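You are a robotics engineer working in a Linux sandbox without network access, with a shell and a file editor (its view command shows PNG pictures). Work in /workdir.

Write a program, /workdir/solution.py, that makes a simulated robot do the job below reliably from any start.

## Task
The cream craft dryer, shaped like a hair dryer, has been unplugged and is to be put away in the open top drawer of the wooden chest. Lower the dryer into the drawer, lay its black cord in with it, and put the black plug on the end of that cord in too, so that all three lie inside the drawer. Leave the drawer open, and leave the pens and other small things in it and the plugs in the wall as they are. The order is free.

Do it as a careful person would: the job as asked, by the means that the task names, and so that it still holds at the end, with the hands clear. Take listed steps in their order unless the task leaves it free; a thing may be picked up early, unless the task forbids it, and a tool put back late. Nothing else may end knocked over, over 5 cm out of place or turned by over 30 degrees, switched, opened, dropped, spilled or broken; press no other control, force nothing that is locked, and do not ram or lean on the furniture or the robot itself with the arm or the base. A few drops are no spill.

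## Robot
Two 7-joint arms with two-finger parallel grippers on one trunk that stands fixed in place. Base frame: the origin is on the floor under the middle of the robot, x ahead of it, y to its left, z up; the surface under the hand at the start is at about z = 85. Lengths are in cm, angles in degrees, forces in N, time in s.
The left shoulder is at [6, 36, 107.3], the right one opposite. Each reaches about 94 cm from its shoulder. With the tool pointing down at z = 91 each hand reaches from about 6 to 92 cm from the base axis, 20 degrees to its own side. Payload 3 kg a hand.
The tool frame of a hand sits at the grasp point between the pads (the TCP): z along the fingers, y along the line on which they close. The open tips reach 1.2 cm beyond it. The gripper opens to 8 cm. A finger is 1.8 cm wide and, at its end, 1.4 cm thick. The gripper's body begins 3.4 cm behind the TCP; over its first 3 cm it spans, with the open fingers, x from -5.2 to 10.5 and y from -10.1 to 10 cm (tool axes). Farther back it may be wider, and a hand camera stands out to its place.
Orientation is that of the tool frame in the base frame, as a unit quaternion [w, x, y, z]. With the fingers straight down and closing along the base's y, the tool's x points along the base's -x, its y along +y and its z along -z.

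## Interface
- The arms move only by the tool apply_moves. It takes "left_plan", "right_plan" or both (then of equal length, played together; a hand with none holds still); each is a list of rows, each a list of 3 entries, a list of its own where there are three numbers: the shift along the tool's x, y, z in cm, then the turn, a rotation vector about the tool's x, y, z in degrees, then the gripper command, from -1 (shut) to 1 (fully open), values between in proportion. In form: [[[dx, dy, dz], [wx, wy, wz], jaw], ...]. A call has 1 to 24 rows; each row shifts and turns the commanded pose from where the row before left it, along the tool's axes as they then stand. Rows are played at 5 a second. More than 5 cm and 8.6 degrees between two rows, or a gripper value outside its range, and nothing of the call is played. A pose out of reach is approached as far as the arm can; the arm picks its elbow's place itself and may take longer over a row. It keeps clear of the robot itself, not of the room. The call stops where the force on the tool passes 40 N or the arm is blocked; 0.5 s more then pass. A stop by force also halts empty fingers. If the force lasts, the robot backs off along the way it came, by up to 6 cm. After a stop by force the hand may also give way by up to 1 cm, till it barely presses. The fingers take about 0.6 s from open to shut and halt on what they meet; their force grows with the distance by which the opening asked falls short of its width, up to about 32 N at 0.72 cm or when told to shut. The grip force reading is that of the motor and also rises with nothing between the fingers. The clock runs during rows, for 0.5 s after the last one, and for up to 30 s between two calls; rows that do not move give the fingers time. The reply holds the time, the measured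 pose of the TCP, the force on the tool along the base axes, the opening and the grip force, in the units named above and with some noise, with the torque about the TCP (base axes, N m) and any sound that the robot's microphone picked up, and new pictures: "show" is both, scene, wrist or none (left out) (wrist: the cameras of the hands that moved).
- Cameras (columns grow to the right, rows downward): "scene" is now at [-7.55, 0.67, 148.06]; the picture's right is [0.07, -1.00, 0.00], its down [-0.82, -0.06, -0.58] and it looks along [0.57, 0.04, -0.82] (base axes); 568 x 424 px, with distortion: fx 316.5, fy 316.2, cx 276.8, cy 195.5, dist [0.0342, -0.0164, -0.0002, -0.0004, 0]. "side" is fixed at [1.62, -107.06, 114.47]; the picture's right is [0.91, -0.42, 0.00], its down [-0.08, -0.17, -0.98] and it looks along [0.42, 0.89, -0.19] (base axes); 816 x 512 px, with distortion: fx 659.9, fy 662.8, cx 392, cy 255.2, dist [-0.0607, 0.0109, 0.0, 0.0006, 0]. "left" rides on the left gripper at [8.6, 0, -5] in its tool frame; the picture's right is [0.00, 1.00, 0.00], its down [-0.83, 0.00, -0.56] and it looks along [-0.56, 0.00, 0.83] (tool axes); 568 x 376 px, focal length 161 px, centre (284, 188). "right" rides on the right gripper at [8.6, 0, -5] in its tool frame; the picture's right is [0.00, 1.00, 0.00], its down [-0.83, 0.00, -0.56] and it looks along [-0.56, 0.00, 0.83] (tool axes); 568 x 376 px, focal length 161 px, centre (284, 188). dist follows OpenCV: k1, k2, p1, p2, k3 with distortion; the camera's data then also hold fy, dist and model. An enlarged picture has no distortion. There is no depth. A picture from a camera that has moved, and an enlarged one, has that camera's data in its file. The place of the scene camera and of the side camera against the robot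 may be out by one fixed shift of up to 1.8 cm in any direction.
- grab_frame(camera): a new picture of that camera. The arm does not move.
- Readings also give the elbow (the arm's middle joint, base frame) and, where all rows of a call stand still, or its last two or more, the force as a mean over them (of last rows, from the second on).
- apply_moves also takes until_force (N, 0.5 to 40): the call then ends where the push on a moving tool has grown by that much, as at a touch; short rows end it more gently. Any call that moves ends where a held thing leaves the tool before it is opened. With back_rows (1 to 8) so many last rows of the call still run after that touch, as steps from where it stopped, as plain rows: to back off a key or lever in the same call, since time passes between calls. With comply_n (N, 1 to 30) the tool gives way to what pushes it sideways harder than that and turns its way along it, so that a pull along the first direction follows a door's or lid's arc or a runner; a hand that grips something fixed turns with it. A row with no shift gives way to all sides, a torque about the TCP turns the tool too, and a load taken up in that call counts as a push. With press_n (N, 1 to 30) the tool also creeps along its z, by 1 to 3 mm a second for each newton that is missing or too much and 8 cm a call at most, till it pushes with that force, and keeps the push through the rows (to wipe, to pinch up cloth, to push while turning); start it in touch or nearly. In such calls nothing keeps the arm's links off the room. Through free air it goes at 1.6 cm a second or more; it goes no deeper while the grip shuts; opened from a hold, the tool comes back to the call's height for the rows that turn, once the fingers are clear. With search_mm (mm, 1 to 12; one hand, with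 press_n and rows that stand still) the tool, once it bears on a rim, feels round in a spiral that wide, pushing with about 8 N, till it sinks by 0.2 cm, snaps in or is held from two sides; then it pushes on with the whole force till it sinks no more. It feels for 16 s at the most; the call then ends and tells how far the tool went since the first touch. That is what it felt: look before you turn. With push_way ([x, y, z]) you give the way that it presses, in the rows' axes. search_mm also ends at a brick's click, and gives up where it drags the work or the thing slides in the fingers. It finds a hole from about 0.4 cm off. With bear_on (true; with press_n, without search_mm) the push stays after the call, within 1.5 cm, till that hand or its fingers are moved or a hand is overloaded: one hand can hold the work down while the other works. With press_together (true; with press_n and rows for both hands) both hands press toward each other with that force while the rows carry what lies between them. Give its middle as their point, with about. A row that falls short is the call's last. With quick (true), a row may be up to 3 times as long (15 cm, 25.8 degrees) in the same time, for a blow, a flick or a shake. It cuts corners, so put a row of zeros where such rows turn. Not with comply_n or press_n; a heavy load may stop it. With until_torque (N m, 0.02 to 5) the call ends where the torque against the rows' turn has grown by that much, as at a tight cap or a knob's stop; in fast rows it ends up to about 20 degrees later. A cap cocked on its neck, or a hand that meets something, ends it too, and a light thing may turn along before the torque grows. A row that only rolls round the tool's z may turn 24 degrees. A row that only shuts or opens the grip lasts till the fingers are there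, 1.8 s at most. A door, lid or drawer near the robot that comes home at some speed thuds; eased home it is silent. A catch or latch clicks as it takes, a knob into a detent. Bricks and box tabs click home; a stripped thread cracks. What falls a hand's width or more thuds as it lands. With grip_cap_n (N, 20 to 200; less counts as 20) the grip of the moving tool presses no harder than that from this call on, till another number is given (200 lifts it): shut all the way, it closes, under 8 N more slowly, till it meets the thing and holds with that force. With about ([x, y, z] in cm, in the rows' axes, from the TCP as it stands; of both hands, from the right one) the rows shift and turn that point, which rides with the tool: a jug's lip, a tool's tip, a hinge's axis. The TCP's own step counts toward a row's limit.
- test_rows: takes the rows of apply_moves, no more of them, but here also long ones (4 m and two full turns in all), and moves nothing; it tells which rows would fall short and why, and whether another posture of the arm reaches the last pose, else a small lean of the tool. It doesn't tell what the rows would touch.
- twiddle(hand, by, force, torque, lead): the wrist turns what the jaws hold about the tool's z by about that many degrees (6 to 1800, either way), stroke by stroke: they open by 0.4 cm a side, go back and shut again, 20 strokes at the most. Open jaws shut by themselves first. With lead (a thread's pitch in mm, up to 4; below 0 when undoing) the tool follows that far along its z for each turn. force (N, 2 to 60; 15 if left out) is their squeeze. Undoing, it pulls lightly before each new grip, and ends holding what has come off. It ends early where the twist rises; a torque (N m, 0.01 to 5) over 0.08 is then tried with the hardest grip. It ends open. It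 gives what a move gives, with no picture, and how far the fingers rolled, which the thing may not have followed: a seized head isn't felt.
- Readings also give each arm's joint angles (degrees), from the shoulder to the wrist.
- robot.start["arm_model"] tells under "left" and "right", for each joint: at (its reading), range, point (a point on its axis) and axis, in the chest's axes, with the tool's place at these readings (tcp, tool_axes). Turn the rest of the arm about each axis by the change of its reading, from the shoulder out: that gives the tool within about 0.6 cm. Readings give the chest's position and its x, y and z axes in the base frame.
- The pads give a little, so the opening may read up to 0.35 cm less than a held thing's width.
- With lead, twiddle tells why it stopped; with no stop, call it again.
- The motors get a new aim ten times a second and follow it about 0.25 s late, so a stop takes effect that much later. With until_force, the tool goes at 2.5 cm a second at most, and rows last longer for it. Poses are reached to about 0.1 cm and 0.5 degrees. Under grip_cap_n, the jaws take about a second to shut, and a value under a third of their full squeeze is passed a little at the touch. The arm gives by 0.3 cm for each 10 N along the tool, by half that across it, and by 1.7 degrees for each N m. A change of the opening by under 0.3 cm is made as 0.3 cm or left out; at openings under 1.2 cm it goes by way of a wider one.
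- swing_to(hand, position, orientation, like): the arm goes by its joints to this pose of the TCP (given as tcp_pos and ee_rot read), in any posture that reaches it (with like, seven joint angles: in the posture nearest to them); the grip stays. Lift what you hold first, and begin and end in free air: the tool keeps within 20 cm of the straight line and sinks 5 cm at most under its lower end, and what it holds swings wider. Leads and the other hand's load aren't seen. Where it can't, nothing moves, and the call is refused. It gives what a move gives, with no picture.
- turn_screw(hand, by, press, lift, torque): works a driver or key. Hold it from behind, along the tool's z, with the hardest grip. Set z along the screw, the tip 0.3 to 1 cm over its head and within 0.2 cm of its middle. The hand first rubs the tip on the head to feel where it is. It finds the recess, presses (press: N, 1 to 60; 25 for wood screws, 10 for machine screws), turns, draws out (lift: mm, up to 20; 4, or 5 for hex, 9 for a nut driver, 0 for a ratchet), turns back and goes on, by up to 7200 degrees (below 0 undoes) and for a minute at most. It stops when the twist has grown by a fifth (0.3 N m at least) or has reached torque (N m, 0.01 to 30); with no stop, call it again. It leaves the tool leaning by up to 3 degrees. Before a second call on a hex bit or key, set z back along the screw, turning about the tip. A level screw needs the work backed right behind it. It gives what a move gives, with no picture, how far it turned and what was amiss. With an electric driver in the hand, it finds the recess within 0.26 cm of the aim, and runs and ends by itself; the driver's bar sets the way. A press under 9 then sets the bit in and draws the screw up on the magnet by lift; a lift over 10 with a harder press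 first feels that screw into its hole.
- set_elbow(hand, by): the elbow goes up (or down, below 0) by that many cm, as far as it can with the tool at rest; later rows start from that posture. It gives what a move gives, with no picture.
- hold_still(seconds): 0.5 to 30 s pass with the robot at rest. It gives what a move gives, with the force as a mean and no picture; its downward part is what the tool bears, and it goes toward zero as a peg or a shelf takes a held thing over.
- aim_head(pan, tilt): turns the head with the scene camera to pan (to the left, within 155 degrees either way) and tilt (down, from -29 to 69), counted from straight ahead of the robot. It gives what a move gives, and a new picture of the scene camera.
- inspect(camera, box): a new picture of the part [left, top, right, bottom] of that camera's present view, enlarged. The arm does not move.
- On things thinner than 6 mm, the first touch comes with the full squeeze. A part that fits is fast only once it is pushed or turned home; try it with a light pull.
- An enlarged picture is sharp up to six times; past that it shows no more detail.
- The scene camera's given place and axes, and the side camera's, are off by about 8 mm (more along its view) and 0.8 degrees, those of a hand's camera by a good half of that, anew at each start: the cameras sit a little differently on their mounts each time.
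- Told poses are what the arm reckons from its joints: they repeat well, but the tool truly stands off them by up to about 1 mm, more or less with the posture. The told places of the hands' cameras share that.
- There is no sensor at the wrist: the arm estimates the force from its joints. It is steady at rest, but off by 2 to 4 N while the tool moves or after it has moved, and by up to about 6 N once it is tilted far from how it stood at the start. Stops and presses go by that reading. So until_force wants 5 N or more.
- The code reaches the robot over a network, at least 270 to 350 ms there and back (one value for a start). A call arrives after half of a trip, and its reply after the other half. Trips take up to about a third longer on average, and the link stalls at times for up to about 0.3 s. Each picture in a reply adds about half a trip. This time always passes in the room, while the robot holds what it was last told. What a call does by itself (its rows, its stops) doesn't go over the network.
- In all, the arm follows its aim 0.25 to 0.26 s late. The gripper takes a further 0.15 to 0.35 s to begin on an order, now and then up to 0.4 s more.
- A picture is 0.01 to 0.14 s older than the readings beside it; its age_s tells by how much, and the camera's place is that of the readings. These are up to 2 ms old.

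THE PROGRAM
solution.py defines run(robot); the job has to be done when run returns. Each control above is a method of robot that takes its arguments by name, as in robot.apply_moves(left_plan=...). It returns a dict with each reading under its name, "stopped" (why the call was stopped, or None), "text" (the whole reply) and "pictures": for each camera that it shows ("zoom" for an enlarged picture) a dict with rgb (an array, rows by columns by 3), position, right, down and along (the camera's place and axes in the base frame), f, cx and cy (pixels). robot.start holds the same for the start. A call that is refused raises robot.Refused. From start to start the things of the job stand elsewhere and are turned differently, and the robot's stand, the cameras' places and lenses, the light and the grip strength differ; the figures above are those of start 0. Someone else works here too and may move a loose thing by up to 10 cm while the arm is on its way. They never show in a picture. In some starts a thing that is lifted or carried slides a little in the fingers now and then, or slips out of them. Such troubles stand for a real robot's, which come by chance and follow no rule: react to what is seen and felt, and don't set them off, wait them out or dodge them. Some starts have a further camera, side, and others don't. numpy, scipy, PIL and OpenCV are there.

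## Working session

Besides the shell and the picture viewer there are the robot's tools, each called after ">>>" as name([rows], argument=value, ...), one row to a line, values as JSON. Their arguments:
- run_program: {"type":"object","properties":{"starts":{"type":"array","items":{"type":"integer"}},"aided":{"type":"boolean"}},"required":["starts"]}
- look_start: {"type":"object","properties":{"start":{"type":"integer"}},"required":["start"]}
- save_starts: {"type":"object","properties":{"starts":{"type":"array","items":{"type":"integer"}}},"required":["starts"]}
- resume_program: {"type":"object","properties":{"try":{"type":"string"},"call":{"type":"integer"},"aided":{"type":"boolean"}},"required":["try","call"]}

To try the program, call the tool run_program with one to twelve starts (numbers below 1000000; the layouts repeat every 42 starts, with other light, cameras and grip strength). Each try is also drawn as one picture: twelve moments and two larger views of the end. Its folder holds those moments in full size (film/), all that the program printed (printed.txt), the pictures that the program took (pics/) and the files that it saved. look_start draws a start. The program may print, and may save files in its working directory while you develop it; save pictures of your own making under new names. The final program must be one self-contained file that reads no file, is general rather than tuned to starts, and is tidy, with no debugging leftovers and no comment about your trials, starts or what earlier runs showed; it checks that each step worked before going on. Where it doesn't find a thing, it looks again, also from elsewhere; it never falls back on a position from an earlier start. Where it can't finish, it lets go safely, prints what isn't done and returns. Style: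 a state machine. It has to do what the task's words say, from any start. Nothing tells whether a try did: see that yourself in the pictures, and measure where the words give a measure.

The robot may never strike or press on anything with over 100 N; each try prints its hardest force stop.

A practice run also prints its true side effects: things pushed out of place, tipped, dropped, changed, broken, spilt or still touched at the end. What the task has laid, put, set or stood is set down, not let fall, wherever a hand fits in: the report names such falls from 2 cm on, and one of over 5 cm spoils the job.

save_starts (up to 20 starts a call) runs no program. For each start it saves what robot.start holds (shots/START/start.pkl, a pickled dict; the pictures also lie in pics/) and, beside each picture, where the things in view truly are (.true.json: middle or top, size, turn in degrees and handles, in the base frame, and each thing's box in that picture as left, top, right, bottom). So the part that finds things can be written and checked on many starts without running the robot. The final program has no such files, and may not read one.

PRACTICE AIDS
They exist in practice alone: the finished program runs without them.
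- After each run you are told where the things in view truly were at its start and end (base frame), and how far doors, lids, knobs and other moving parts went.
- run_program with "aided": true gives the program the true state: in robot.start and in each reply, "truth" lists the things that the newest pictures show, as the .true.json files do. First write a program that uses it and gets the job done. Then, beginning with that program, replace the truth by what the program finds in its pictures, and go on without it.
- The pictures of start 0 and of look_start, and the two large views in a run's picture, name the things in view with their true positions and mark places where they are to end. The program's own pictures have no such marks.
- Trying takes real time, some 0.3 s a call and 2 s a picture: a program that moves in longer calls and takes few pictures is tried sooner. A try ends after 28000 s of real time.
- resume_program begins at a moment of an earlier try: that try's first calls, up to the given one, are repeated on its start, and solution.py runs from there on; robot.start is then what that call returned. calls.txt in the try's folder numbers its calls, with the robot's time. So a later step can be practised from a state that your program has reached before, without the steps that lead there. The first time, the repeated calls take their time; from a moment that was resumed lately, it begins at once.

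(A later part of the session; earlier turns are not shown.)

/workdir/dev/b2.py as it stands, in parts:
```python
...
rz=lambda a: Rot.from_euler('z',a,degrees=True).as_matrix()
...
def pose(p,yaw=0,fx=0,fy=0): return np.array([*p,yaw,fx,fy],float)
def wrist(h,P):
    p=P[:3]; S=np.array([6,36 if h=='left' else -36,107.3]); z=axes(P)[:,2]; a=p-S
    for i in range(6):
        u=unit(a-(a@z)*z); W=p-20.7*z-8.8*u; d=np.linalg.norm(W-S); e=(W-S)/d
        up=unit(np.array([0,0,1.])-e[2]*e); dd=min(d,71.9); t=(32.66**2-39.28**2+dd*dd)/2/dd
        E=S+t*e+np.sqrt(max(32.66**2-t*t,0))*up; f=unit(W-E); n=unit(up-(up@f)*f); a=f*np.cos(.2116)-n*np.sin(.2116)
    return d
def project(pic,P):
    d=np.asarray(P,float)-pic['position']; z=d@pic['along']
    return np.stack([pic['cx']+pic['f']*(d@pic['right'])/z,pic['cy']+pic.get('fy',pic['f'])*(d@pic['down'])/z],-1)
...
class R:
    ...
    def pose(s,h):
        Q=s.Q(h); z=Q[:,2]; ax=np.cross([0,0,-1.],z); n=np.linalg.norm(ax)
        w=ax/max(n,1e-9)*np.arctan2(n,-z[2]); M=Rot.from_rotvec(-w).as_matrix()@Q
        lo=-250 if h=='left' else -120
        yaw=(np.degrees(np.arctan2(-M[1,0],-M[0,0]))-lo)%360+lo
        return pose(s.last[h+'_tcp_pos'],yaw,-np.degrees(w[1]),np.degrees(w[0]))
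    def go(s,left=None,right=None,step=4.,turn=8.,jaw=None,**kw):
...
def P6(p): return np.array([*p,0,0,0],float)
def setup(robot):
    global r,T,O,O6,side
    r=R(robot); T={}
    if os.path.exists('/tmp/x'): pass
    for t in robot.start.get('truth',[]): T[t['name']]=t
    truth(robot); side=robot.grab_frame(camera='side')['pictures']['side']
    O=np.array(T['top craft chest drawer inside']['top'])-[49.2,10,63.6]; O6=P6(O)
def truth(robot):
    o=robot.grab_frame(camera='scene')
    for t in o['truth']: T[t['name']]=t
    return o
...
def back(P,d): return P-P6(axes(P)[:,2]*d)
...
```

```bash
cd /workdir; ls; ls dev; cat dev/b2.py; cat dev/n1.py
```

```text
dev
pics
runs
shots
solution.py
start0
A.png
B.png
C.png
b2.py
base.py
calib.py
col.py
d1.py
geo.py
h1.py
head.py
m0.png
m1.png
m2.png
mont.py
n1.py
ortho.py
proto.py
proto2.py
sum.sh
t.png
tab.py
tile.py
u.png
v1.py
y1.py
y2.py
y3.py
import numpy as np, cv2, pickle, os, time
from scipy.spatial.transform import Rotation as Rot
def unit(v): v=np.asarray(v,float); return v/np.linalg.norm(v)
rz=lambda a: Rot.from_euler('z',a,degrees=True).as_matrix()
def axes(P):
    return Rot.from_rotvec(np.radians([P[5],-P[4],0])).as_matrix()@rz(P[3])@np.diag([-1.,1,-1])
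def pose(p,yaw=0,fx=0,fy=0): return np.array([*p,yaw,fx,fy],float)
def wrist(h,P):
    p=P[:3]; S=np.array([6,36 if h=='left' else -36,107.3]); z=axes(P)[:,2]; a=p-S
    for i in range(6):
        u=unit(a-(a@z)*z); W=p-20.7*z-8.8*u; d=np.linalg.norm(W-S); e=(W-S)/d
        up=unit(np.array([0,0,1.])-e[2]*e); dd=min(d,71.9); t=(32.66**2-39.28**2+dd*dd)/2/dd
        E=S+t*e+np.sqrt(max(32.66**2-t*t,0))*up; f=unit(W-E); n=unit(up-(up@f)*f); a=f*np.cos(.2116)-n*np.sin(.2116)
    return d
def project(pic,P):
    d=np.asarray(P,float)-pic['position']; z=d@pic['along']
    return np.stack([pic['cx']+pic['f']*(d@pic['right'])/z,pic['cy']+pic.get('fy',pic['f'])*(d@pic['down'])/z],-1)
def zoom(robot,pic,cam,c,w):
    u,v=project(pic,c); H,W=pic['rgb'].shape[:2]
    return robot.inspect(camera=cam,box=[max(0,int(u-w)),max(0,int(v-w*.66)),min(W,int(u+w)),min(H,int(v+w*.66))])
class R:
    def __init__(s,robot):
        s.r=robot; s.last=robot.start; s.jaw={h:(1. if robot.start[h+'_finger_force']<8 else -1.) for h in('left','right')}
    def Q(s,h): q=s.last[h+'_ee_rot']; return Rot.from_quat([*q[1:],q[0]]).as_matrix()
    def pose(s,h):
        Q=s.Q(h); z=Q[:,2]; ax=np.cross([0,0,-1.],z); n=np.linalg.norm(ax)
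        w=ax/max(n,1e-9)*np.arctan2(n,-z[2]); M=Rot.from_rotvec(-w).as_matrix()@Q
        lo=-250 if h=='left' else -120
        yaw=(np.degrees(np.arctan2(-M[1,0],-M[0,0]))-lo)%360+lo
        return pose(s.last[h+'_tcp_pos'],yaw,-np.degrees(w[1]),np.degrees(w[0]))
    def go(s,left=None,right=None,step=4.,turn=8.,jaw=None,**kw):
        T={h:np.vstack([s.pose(h),np.atleast_2d(t)]) for h,t in(('left',left),('right',right)) if t is not None}
        m=len(next(iter(T.values())))
        D={h:[] for h in T}
        for k in range(1,m):
            n=max(1,*[int(np.ceil(max(np.linalg.norm((t[k]-t[k-1])[:3])/step,np.linalg.norm((t[k]-t[k-1])[3:])/turn))) for t in T.values()])
            for h,t in T.items(): D[h]+=list(np.linspace(t[k-1],t[k],n+1)[1:])
        n=len(D[h])
        if jaw is not None:
            for h in T: s.jaw[h]=jaw
        for i in range(0,n,24):
            plans={}
            for h in T:
                if i==0: D[h+'0']=(np.array(s.last[h+'_tcp_pos']),s.Q(h))
                p,Q=D[h+'0']; rows=[]
                for P in D[h][i:i+24]:
                    A=axes(P); rows.append([(Q.T@(P[:3]-p)).tolist(),Rot.from_matrix(Q.T@A).as_rotvec(degrees=True).tolist(),s.jaw[h]]); p,Q=P[:3],A
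                plans[h+'_plan']=rows; D[h+'0']=(p,Q)
            s.last=s.r.apply_moves(**plans,**kw)
            if s.last['stopped']:
                if 'as was asked' not in s.last['stopped']: say('STOPPED',s.last['t'],s.last['stopped'][:70],*[(s.pose(h)-O6).round(1)[:4] for h in T],*[(s.last[h+'_width'],s.last[h+'_finger_force']) for h in T])
                break
        else:
            for h,t in T.items():
                e=s.pose(h)-t[-1]
                if np.linalg.norm(e[:3])>.6 or np.linalg.norm(e[3:])>3: say('SHORT',h,t[-1].round(),e.round(1))
        return s.last
LOG=open('log.txt','w')
def say(*a): print(*a,file=LOG); LOG.flush()
def P6(p): return np.array([*p,0,0,0],float)
def setup(robot):
    global r,T,O,O6,side
    r=R(robot); T={}
    if os.path.exists('/tmp/x'): pass
    for t in robot.start.get('truth',[]): T[t['name']]=t
    truth(robot); side=robot.grab_frame(camera='side')['pictures']['side']
    O=np.array(T['top craft chest drawer inside']['top'])-[49.2,10,63.6]; O6=P6(O)
def truth(robot):
    o=robot.grab_frame(camera='scene')
    for t in o['truth']: T[t['name']]=t
    return o
def held(h,w): return r.last[h+'_width']>w and r.last[h+'_finger_force']>10
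def back(P,d): return P-P6(axes(P)[:,2]*d)
def grab_plug(robot,wrap=20,wrap2=20):
    for k in range(5):
        t=T['craft dryer plug']; p=np.array(t['centre'])+[0,0,-.2]
        psi=(t['yaw']-wrap)%360+wrap-360
        yaw=(psi+90+160)%180-160
        for fx in range(0,50,3):
            G=pose(p,yaw,fx,10)
            if wrist('left',G+P6([0,0,3]))<70.5: break
        if k==0: r.go(left=pose([min(p[0]-8,50),p[1]-3,99],yaw,fx,10),jaw=1)
        r.go(left=back(G,6),jaw=1); truth(robot)
        if np.linalg.norm(np.array(T['craft dryer plug']['centre'])+[0,0,-.2]-p)>1: say('PLUG MOVED',p,T['craft dryer plug']); continue
        r.go(left=G,step=1,until_force=8); r.go(left=r.pose('left'),jaw=-1)
        d=np.clip(O+[66,24,0]-p,-4,4); r.go(left=[G+P6([d[0]*.3,d[1]*.3,1]),G+P6([d[0],d[1],3.5])],step=1.5)
        if held('left',2): say('plug',(p-O).round(),psi,t['tilt'],'hand',G[3:],r.last['left_width']); return G
        say('PLUG LOST',r.last['t']); r.go(left=r.pose('left')+P6([0,0,4]),jaw=1); truth(robot)
def grab_dryer(robot):
    for k in range(5):
        t=T['craft dryer']; a=t['yaw']; g=np.array(t['centre'])+rz(a)@[-0.3,5.1,0.4]
        for fx in range(14,50,2):
            G=pose(g,a,fx)
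            if wrist('right',G+P6([0,0,2]))<70.5: break
        if k==0: r.go(right=pose([55,g[1]-8,106],a,fx),jaw=1)
        r.go(right=back(G,8)-P6([2*(fx>0),0,0]),jaw=1); truth(robot)
        if np.linalg.norm(np.array(T['craft dryer']['centre'])-t['centre'])>.5: say('DRYER MOVED',T['craft dryer']['centre'],T['craft dryer']['yaw']); continue
        r.go(right=back(G,4)); r.go(right=G,step=1,until_force=8); r.go(right=r.pose('right'),jaw=-1)
        r.go(right=[G+P6([-1,0,3]),G+P6([-4,0,3.5])],step=1.)
        if held('right',6): r.go(right=pose(O+[68,-10,95],0,fx),step=1.)
        if held('right',6): say('dryer',(g-O).round(1),G[3:]); return G
        say('DRYER LOST',r.last['t']); r.go(right=G+P6([-3,0,9]),jaw=1); truth(robot)
HOME={'pencil0':(39.4,-7.8,-99),'pencil1':(40.5,31.2,-121),'eraser0':(51.9,-17.1,-91),'eraser1':(60.8,42,-61),'marker pen':(50.4,4.4,-88),'art brush':(61.3,18.5,-89),'highlighter':(61.1,-5.3,-95)}
def report(tag,*replies):
    seen={}
    for z in replies:
        for t in z['truth']:
            if 'centre' in t and (t['centre'][2]<76 or 'craft' in t['name']): seen[t['name']+(str(int(t['centre'][1]-O[1]>15)) if t['name'] in('pencil','eraser') else '')]=t
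    s=''
    for n,t in seen.items():
        c=np.array(t['centre'])-O
        if n in HOME:
            d=np.hypot(*(c[:2]-HOME[n][:2])); a=(t['yaw']-HOME[n][2]+90)%180-90
            if d>.25 or abs(a)>1: s+=f' MOVED {n} {d:.1f} {a:.0f};'
        elif 'cord' in n: s+=f" cordtop {t['top_z']};"
        elif 'craft dryer' in n: s+=f" {n[-5:]} {c.round(1)} y{t['yaw']} t{t['tilt']};"
    say(tag,s,'unseen',[n for n in list(HOME)[:2] if n not in seen])
def run(robot):
    setup(robot)
    def snap(): zoom(robot,side,'side',O+[45,10,82],220)
    def L(x,y,z,a=-90,fx=0): return pose([x,y,z],a,fx)+O6
    r.go(right=pose([45,-35,108]))
    G=grab_plug(robot); a=G[3]
    r.go(left=L(64,26,91,a),step=2.5)
    D=grab_dryer(robot); f=D[4]
    r.go(right=[L(55,-9,95,0,f),L(45,-8,93,0,f),L(45,-8,78,0,f)],left=[L(54,38,94,a),L(43,41,94,a),L(42,38,80,a)],step=2.5); snap()
    r.go(right=[L(49.2,-7.5,75,0,f),L(49.2,-7.5,70,0,f)],left=[L(41,38,75,a),L(39.7,37.5,69,a)],step=1.5)
    r.go(right=L(49.2,-7.5,66.9,0,f),step=.5,until_force=6)
    r.go(left=L(39.7,37.5,64.8,a),step=.5,until_force=6); say('put',(r.pose('left')-O6).round(1),(r.pose('right')-O6).round(1))
    r.go(left=r.pose('left'),right=r.pose('right'),jaw=1); r.go(left=[r.pose('left')+P6([0,0,8]),r.pose('left')+P6([0,0,25]),L(38,18,105,0,-34)],right=[r.pose('right')+P6([-2,0,8]),r.pose('right')+P6([-5,0,30]),pose([30,-50,100])]); snap()
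    o=r.go(left=r.pose('left'),jaw=-1,show='wrist'); zoom(robot,o['pictures']['left'],'left',O+[44,11,64],170)
    r.go(left=L(30,55,105)); report('end',o,truth(robot))
```

```bash
cd /workdir; cat dev/ortho.py dev/geo.py dev/tile.py dev/sum.sh; ls shots/0 shots/0/pics; ls runs | tail -30; ls runs/018_start11 runs/018_start11/pics
```

```text
import pickle, json, glob, sys, numpy as np, cv2
def things(s):
    T={}
    for f in glob.glob(f'shots/{s}/pics/*.true.json'):
        for t in json.load(open(f))['things']: T[t['name']]=t
    return T
def proj(pic,P):
    d=np.asarray(P,float)-pic['position']; z=d@pic['along']; x=d@pic['right']/z; y=d@pic['down']/z
    k=pic.get('dist')
    if k is not None:
        r=x*x+y*y; g=1+k[0]*r+k[1]*r*r+k[4]*r**3
        x,y=x*g+2*k[2]*x*y+k[3]*(r+2*x*x),y*g+k[2]*(r+2*y*y)+2*k[3]*x*y
    return np.stack([pic['cx']+pic['f']*x,pic['cy']+pic.get('fy',pic['f'])*y],-1)
def ortho(pic,z,x0,x1,y0,y1,s):
    X,Y=np.meshgrid(np.arange(x1,x0,-1/s),np.arange(y1,y0,-1/s),indexing='ij')
    uv=proj(pic,np.stack([X,Y,X*0+z],-1)).astype(np.float32)
    return cv2.remap(pic['rgb'],uv[...,0],uv[...,1],cv2.INTER_CUBIC)
if __name__=='__main__':
    ims=[]
    for s in eval(sys.argv[1]):
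        d=pickle.load(open(f'shots/{s}/start.pkl','rb')); T=things(s)
        O=np.array(T['top craft chest drawer inside']['top'])-[49.2,10,63.6]
        im=ortho(d['pictures']['scene'],86.5,O[0]+35,O[0]+105,O[1]-40,O[1]+50,3.7)[:,:,::-1].copy()
        p=T.get('craft dryer plug')
        if p:
            c=np.array(p['centre'])-O; u=np.array([50-c[1],105-c[0]])*3.7; a=np.radians(p['yaw']-90)
            cv2.arrowedLine(im,tuple(u.astype(int)),tuple((u-np.array([np.sin(a),np.cos(a)])*25).astype(int)),(0,0,255),1)
            cv2.putText(im,f"{s} y{p['yaw']:.0f} t{p['tilt']} top{T.get('craft dryer cord',{}).get('top_z')}",(3,250),0,.5,(0,0,255),1)
        else: cv2.putText(im,f"{s}",(3,250),0,.5,(0,0,255),1)
        ims.append(im)
    cols=5
    while len(ims)%cols: ims.append(ims[0]*0)
    cv2.imwrite(sys.argv[2],np.vstack([np.hstack(ims[i:i+cols]) for i in range(0,len(ims),cols)]))
import json, numpy as np, cv2
def load(f):
    f=f[:-4] if f.endswith('.png') else f
    p=json.load(open(f+'.json'))
    for k in('position','right','down','along'): p[k]=np.array(p[k])
    p['rgb']=cv2.imread(f+'.png')[:,:,::-1].copy(); return p
def ray(p,u,v):
    d=p['along']+p['right']*(u-p['cx'])/p['f']+p['down']*(v-p['cy'])/p.get('fy',p['f']); return d/np.linalg.norm(d)
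def onz(p,u,v,z):
    d=ray(p,u,v); return (p['position']+d*(z-p['position'][2])/d[2]).round(1)
def tri(*obs):
    A=np.zeros((3,3)); b=np.zeros(3)
    for p,u,v in obs:
        d=ray(p,u,v); M=np.eye(3)-np.outer(d,d); A+=M; b+=M@p['position']
    X=np.linalg.solve(A,b)
    return X.round(1),[round(float(np.linalg.norm(np.cross(ray(p,u,v),X-p['position']))),2) for p,u,v in obs]
import sys, cv2, numpy as np
out=sys.argv[1]; cols=int(sys.argv[2]); W=int(sys.argv[3]); fs=sys.argv[4:]
ims=[]
for f in fs:
    im=cv2.imread(f); s=W/im.shape[1]; im=cv2.resize(im,(W,int(im.shape[0]*s)),interpolation=cv2.INTER_AREA if s<1 else cv2.INTER_CUBIC)
    p=f.split('/'); lab=(p[-3].split('_')[-1]+' ' if len(p)>2 else '')+p[-1][:-4]
    cv2.putText(im,lab,(3,14),0,0.45,(0,0,255),1); ims.append(im)
rows=[]
for i in range(0,len(ims),cols):
    r=ims[i:i+cols]; H=max(a.shape[0] for a in r)
    r=[np.vstack([a,np.zeros((H-a.shape[0],W,3),np.uint8)]) for a in r]
    while len(r)<cols: r.append(np.zeros((H,W,3),np.uint8))
    rows.append(np.hstack(r))
cv2.imwrite(out,np.vstack(rows))
#!/bin/bash
# summary of a run number: logs, and the last N zooms of each start
cd /workdir; N=${2:-2}; for d in runs/$1_start*; do echo "== $d"; cat $d/log.txt; done
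python3 dev/tile.py dev/t.png ${3:-4} ${4:-426} $(for d in runs/$1_start*; do ls $d/pics/*zoom.png | tail -$N; done)
shots/0:
pics
start.pkl

shots/0/pics:
000_left.json
000_left.png
000_left.true.json
000_right.json
000_right.png
000_right.true.json
000_scene.json
000_scene.png
000_scene.true.json
000_side.json
000_side.png
000_side.true.json
010_start1
010_start3
010_start8
011_start21
012_start21
013_start0
013_start1
013_start3
013_start31
013_start38
013_start7
014_start0
014_start1
014_start3
014_start31
014_start38
015_start3
016_start0
016_start1
016_start2
016_start21
016_start3
016_start38
017_start0
017_start1
017_start11
017_start3
017_start31
017_start38
018_start11
runs/018_start11:
calls.txt
film
film.png
log.txt
pics
printed.txt
solution.py

runs/018_start11/pics:
000_left.json
000_left.png
000_right.json
000_right.png
000_scene.json
000_scene.png
000_side.json
000_side.png
001_scene.json
001_scene.png
002_side.json
002_side.png
004_left.json
004_left.png
004_right.json
004_right.png
004_scene.json
004_scene.png
005_left.json
005_left.png
006_zoom.json
006_zoom.png
007_left.json
007_left.png
008_zoom.json
008_zoom.png
010_left.json
010_left.png
011_zoom.json
011_zoom.png
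012_left.json
012_left.png
014_zoom.json
014_zoom.png
016_right.json
016_right.png
018_zoom.json
018_zoom.png
019_right.json
019_right.png
020_zoom.json
020_zoom.png
023_right.json
023_right.png
024_zoom.json
024_zoom.png
```

```bash
cd /workdir; python3 dev/tile.py dev/t.png 3 568 runs/018_start11/pics/{004_left,004_right,004_scene,005_left,006_zoom,007_left,008_zoom,010_left,011_zoom,012_left,014_zoom,016_right,018_zoom,019_right,020_zoom}.png; cat runs/018_start11/solution.py | tail -30; cat shots/0/pics/000_scene.true.json | head -c 3000
```

```text
        if held('right',6): r.go(right=pose(O+[68,-10,95],0,fx),step=1.)
        if held('right',6): say('dryer',(g-O).round(1),G[3:]); return G
        say('DRYER LOST',r.last['t']); r.go(right=G+P6([-3,0,9]),jaw=1); truth(robot)
HOME={'pencil0':(39.4,-7.8,-99),'pencil1':(40.5,31.2,-121),'eraser0':(51.9,-17.1,-91),'eraser1':(60.8,42,-61),'marker pen':(50.4,4.4,-88),'art brush':(61.3,18.5,-89),'highlighter':(61.1,-5.3,-95)}
def report(tag,*replies):
    seen={}
    for z in replies:
        for t in z['truth']:
            if 'centre' in t and (t['centre'][2]<76 or 'craft' in t['name']): seen[t['name']+(str(int(t['centre'][1]-O[1]>15)) if t['name'] in('pencil','eraser') else '')]=t
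    s=''
    for n,t in seen.items():
        c=np.array(t['centre'])-O
        if n in HOME:
            d=np.hypot(*(c[:2]-HOME[n][:2])); a=(t['yaw']-HOME[n][2]+90)%180-90
            if d>.25 or abs(a)>1: s+=f' MOVED {n} {d:.1f} {a:.0f};'
        elif 'cord' in n: s+=f" cordtop {t['top_z']};"
        elif 'craft dryer' in n: s+=f" {n[-5:]} {c.round(1)} y{t['yaw']} t{t['tilt']};"
    say(tag,s,'unseen',[n for n in list(HOME)[:2] if n not in seen])
def run(robot):
    setup(robot)
    def L(x,y,z,a=-90,fx=0): return pose([x,y,z],a,fx)+O6
    r.go(left=pose([42,30,108]),right=pose([42,-25,108]),jaw=-1)
    o=r.go(left=L(46,25,108,0,-15),right=L(46,-15,108,0,-15),show='both')
    p=np.array(T['craft dryer plug']['centre']); d=np.array(T['craft dryer']['centre'])
    for P in (pose(p+[5,0,9],0,-20),pose(p+[-6,0,7],0,0),pose(p+[0,-8,5],90,0),pose(p+[0,5,5],-90,0)):
        o=r.go(left=P,jaw=1,show='wrist'); zoom(robot,o['pictures']['left'],'left',p,55)
    r.go(left=L(46,35,108,0,-15))
    for P in (pose(d+[0,2,14],0,0),pose(d+[-10,2,8],0,10),pose(d+[-2,2,13],180,20)):
        if P[3]: r.go(right=pose(d+[-12,2,16],180,20))
        o=r.go(right=P,jaw=1,show='wrist'); zoom(robot,o['pictures']['right'],'right',d,150)
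{"time_s": 0.0, "things": [{"name": "craft dryer", "centre": [77.5, -15.1, 90.9], "size": [15.0, 17.7, 7.4], "yaw": 0.0, "tilt": 0, "foot_top_z": [87.2, 94.6], "box": [327, 57, 388, 102]}, {"name": "top craft chest drawer inside", "top": [49.2, 10.0, 63.6], "size": [78.7, 40.4], "yaw": -90.0}, {"name": "craft dryer cord", "centre": [58.2, -11.3, 84.8], "corners": [[60.0, 10.5, 88.7], [57.3, 11.3, 88.4], [70.0, -28.0, 87.5], [74.3, -27.3, 87.7]], "top_z": 90.1, "box": [265, 91, 401, 183]}, {"name": "craft dryer plug", "centre": [56.4, 14.1, 87.1], "size": [3.6, 4.0, 4.3], "yaw": 18.0, "tilt": 3, "foot_top_z": [84.9, 89.4], "box": [246, 122, 266, 139]}, {"name": "light box power button", "centre": [63.8, -24.5, 87.2], "handles": [[63.8, -24.5, 87.4]], "moves": "slides", "axis": [0.0, 0.0, -1.0], "now": -0.0, "shut_open": [0.0, 0.2]}, {"name": "dryer switch", "centre": [73.8, -17.8, 91.5], "handles": [[73.8, -17.8, 91.7]], "moves": "slides", "axis": [0.0, 1.0, 0.0], "now": 0.0, "shut_open": [0.0, 1.4]}, {"name": "light box", "centre": [77.8, -8.0, 86.1], "size": [42.0, 32.0, 2.2], "yaw": -90.0, "tilt": 0, "foot_top_z": [85.0, 87.2], "box": [260, 57, 406, 130]}, {"name": "rubber stamp", "centre": [65.0, 50.0, 88.9], "size": [6.2, 3.0, 7.8], "yaw": 0.0, "tilt": 0, "foot_top_z": [85.0, 92.8], "box": [127, 88, 149, 117]}, {"name": "desk lamp", "centre": [80.9, 40.0, 107.8], "size": [17.0, 37.4, 45.6], "yaw": -90.0, "tilt": 0, "foot_top_z": [85.0, 130.6], "box": [102, -25, 218, 78]}, {"name": "desk lamp switch", "centre": [88.1, 35.3, 87.2], "handles": [[88.1, 35.3, 87.5]], "moves": "slides", "axis": [0.0, 0.0, -1.0], "now": -0.0, "shut_open": [0.0, 0.2]}, {"name": "eraser", "centre": [51.9, -17.1, 64.1], "size": [6.2, 2.2, 1.2], "yaw": -91.0, "tilt": 0, "foot_top_z": [63.5, 64.7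], "box": [341, 194, 361, 202]}, {"name": "desk fan vanes", "centre": [81.1, -59.0, 111.5], "moves": "turns", "axis": [1.0, 0.0, 0.0], "pivot": [83.8, -59.0, 111.5], "now": 0.0, "shut_open": [0.0, 180.0], "box": [503, 20, 586, 44]}, {"name": "desk fan speed dial", "centre": [78.3, -59.0, 89.7], "handles": [[78.3, -59.0, 89.6]], "moves": "turns", "axis": [0.0, 0.0, -1.0], "pivot": [78.3, -59.0, 88.6], "now": 0.0, "shut_open": [0.0, 120.0], "box": [497, 78, 510, 92]}, {"name": "desk fan", "centre": [85.3, -59.0, 104.9], "size": [26.8, 22.0, 39.9], "yaw": -90.0, "tilt": 0, "foot_top_z": [85.0, 124.9], "handles": [[84.8, -59.0, 98.7]], "box": [455, 20, 590, 107]}, {"name": "highlighter", "centre": [61.1, -5.3, 64.4], "size": [12.2, 1.7, 1.7], "yaw": -95.0, "tilt": 0, "foot_top_z": [63.5, 65.3], "box": [298, 170, 333, 178]}]}
```

View /workdir/dev/t.png

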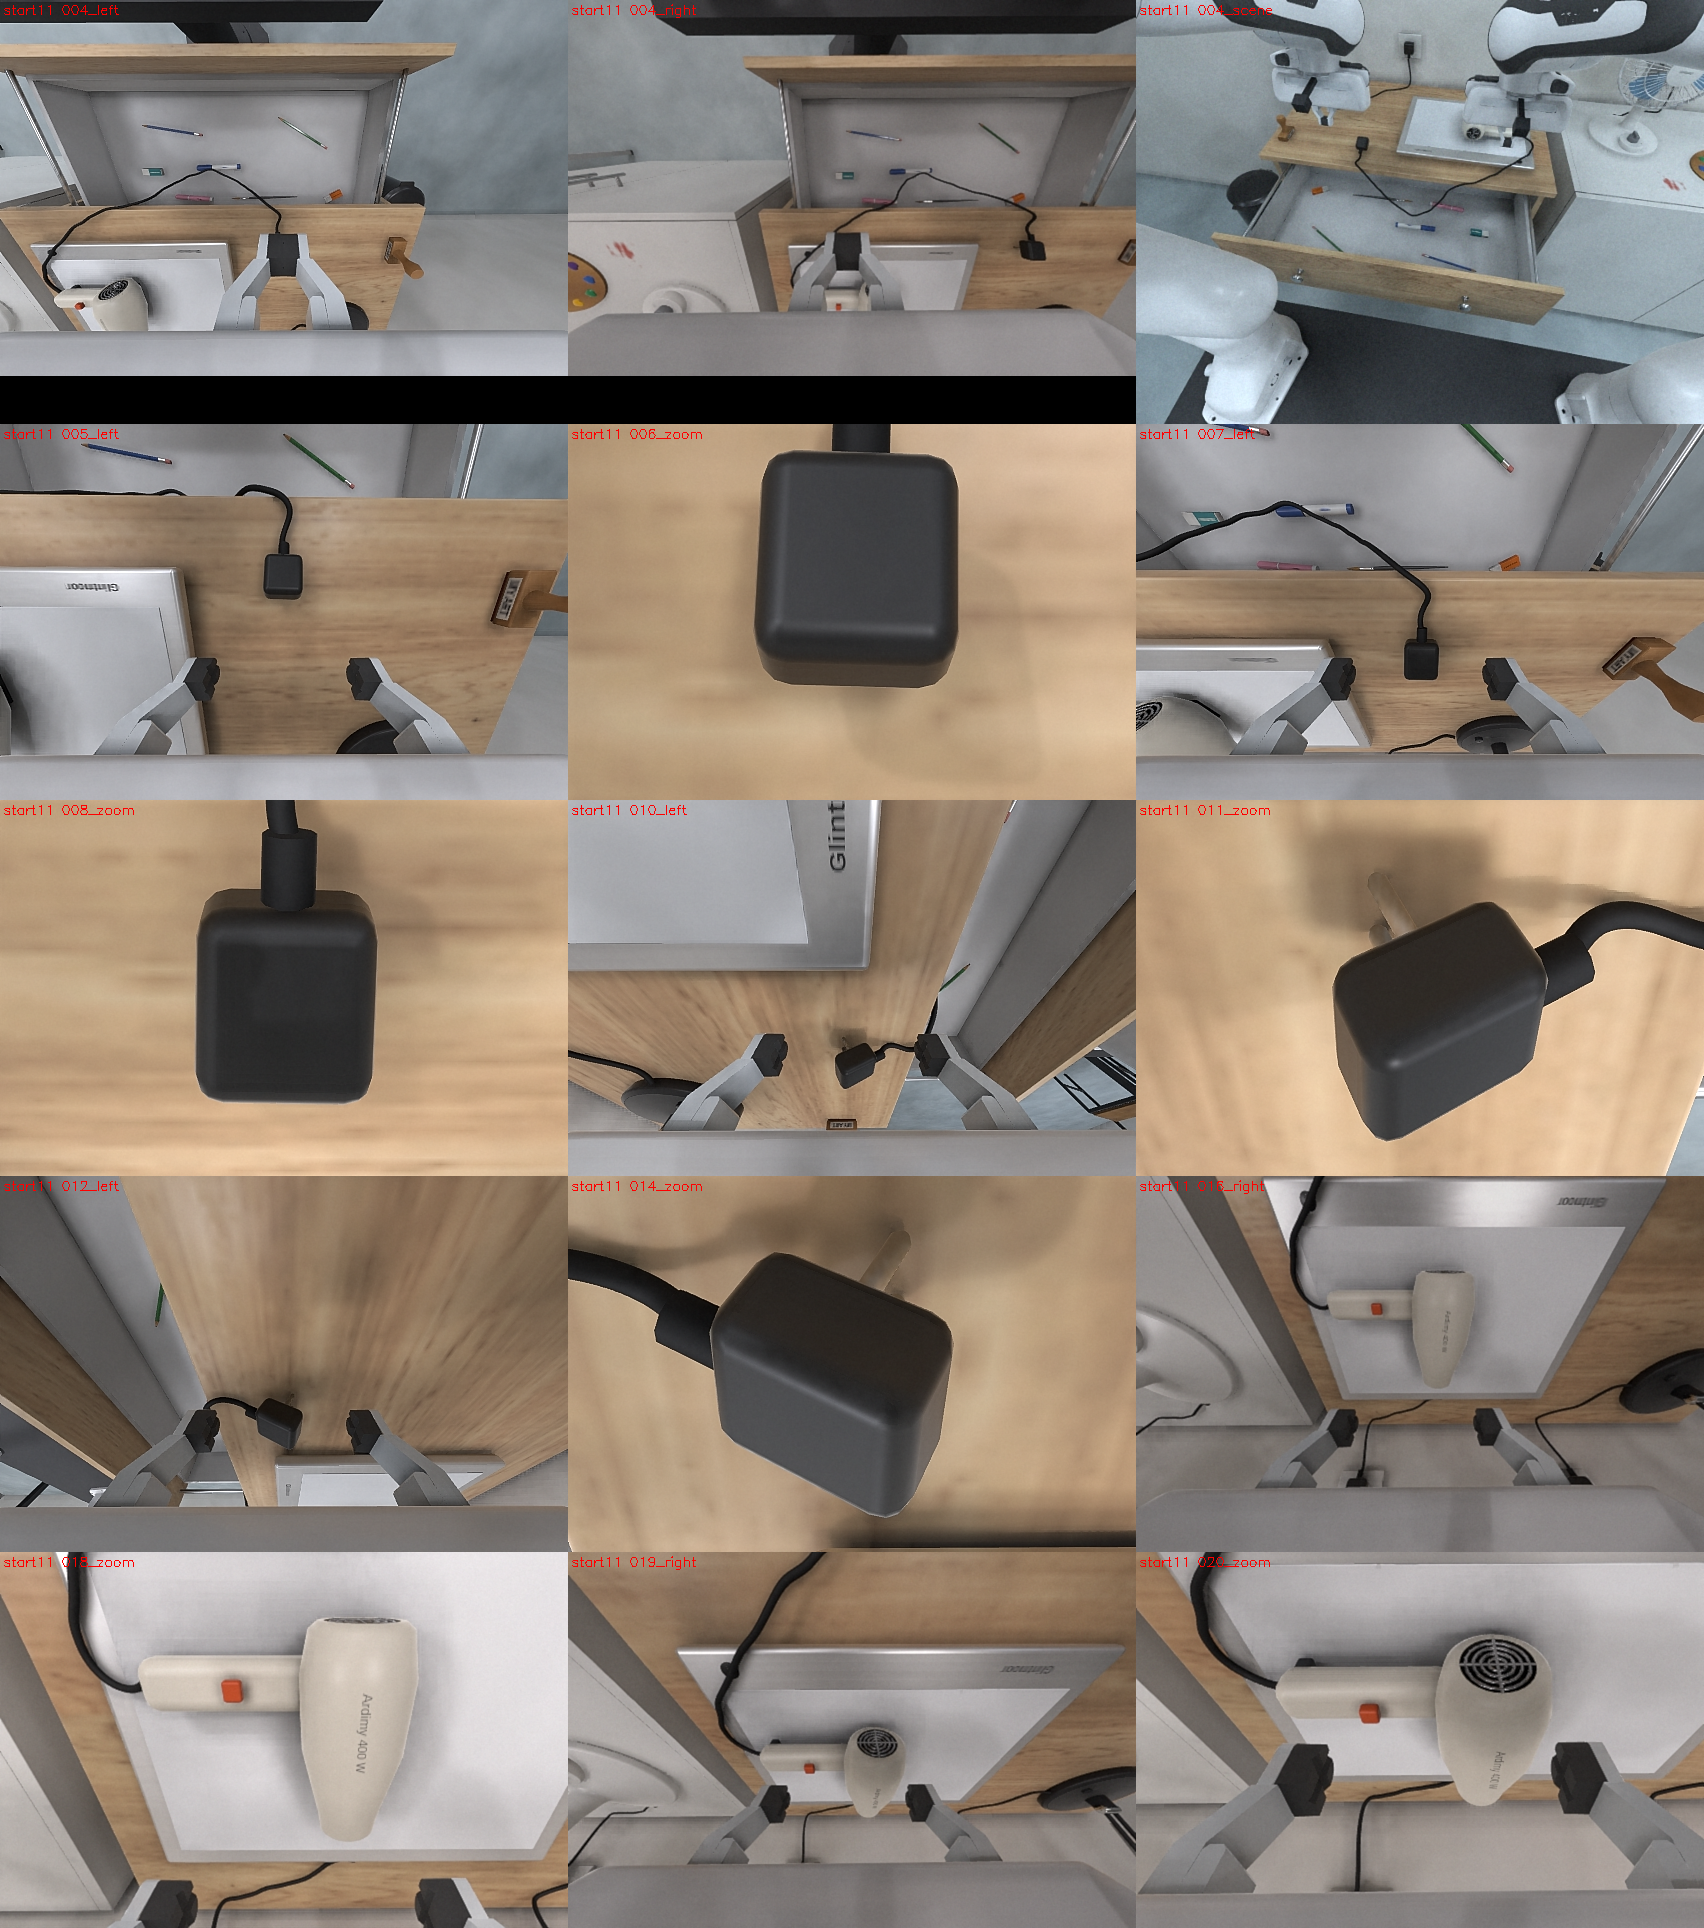

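```bash
cd /workdir; cat > dev/c1.py <<'EOF'
def run(robot):
    setup(robot); D={'start':{k:v for k,v in robot.start.items()},'O':O}
    def L(x,y,z,a=0,fx=0): return pose([x,y,z],a,fx)+O6
    def keep(n,o): D[n]=dict(o); return o
    def zm(pic,cam,c,cm):
        u,v=project(pic,c); H,W=pic['rgb'].shape[:2]; w=max(cm*pic['f']/((c-pic['position'])@pic['along']),20)
        return robot.inspect(camera=cam,box=[max(0,int(u-w)),max(0,int(v-w)),min(W,int(u+w)),min(H,int(v+w))])
    r.go(left=pose([28,55,104]),right=pose([28,-55,104]))
    o=keep('scene',robot.aim_head(pan=8,tilt=45))
    for t in o['truth']: T[t['name']]=t
    t=T['craft dryer plug']; p=np.array(t['centre']); d=np.array(T['craft dryer']['centre'])
    keep('scene_plug',zm(o['pictures']['scene'],'scene',p,7))
    o=keep('over',r.go(left=L(46,28,108,0,-15),right=L(46,-12,108,0,-15),show='wrist'))
    yaw=(t['yaw']+90+160)%180-160
    for fx in range(0,50,3):
        G=pose(p+[0,0,-.2],yaw,fx,14 if p[1]-O[1]>12 else 0)
        if wrist('left',G+P6([0,0,3]))<70.5: break
    r.go(right=pose([35,-45,104]),left=pose([min(p[0]-8,48),min(p[1]-3,25),99],*G[3:]))
    for k in (8,4):
        o=keep(f'plug{k}',r.go(left=back(G,k),show='wrist')); keep(f'plug{k}z',zm(o['pictures']['left'],'left',p,5))
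    r.go(left=[back(G,8),pose([min(p[0]-8,48),min(p[1]-3,25),99],*G[3:]),pose([35,45,104])])
    t=T['craft dryer']; a=t['yaw']; g=np.array(t['centre'])+rz(a)@[-0.3,5.1,0.4]
    for fx in range(14,50,2):
        G=pose(g,a,fx)
        if wrist('right',G+P6([0,0,2]))<70.5: break
    r.go(right=pose([55,g[1]-8,106],a,fx))
    for n,P in (('dryerA',pose(g+[-4,0,14],a,10)),('dryerB',back(G,10)),('dryerC',back(G,6))):
        keep(n,r.go(right=P,show='wrist'))
    keep('end',truth(robot))
    pickle.dump(D,open('data.pkl','wb'))
EOF
cat dev/b2.py dev/c1.py > solution.py
```

```text
(no output)
```

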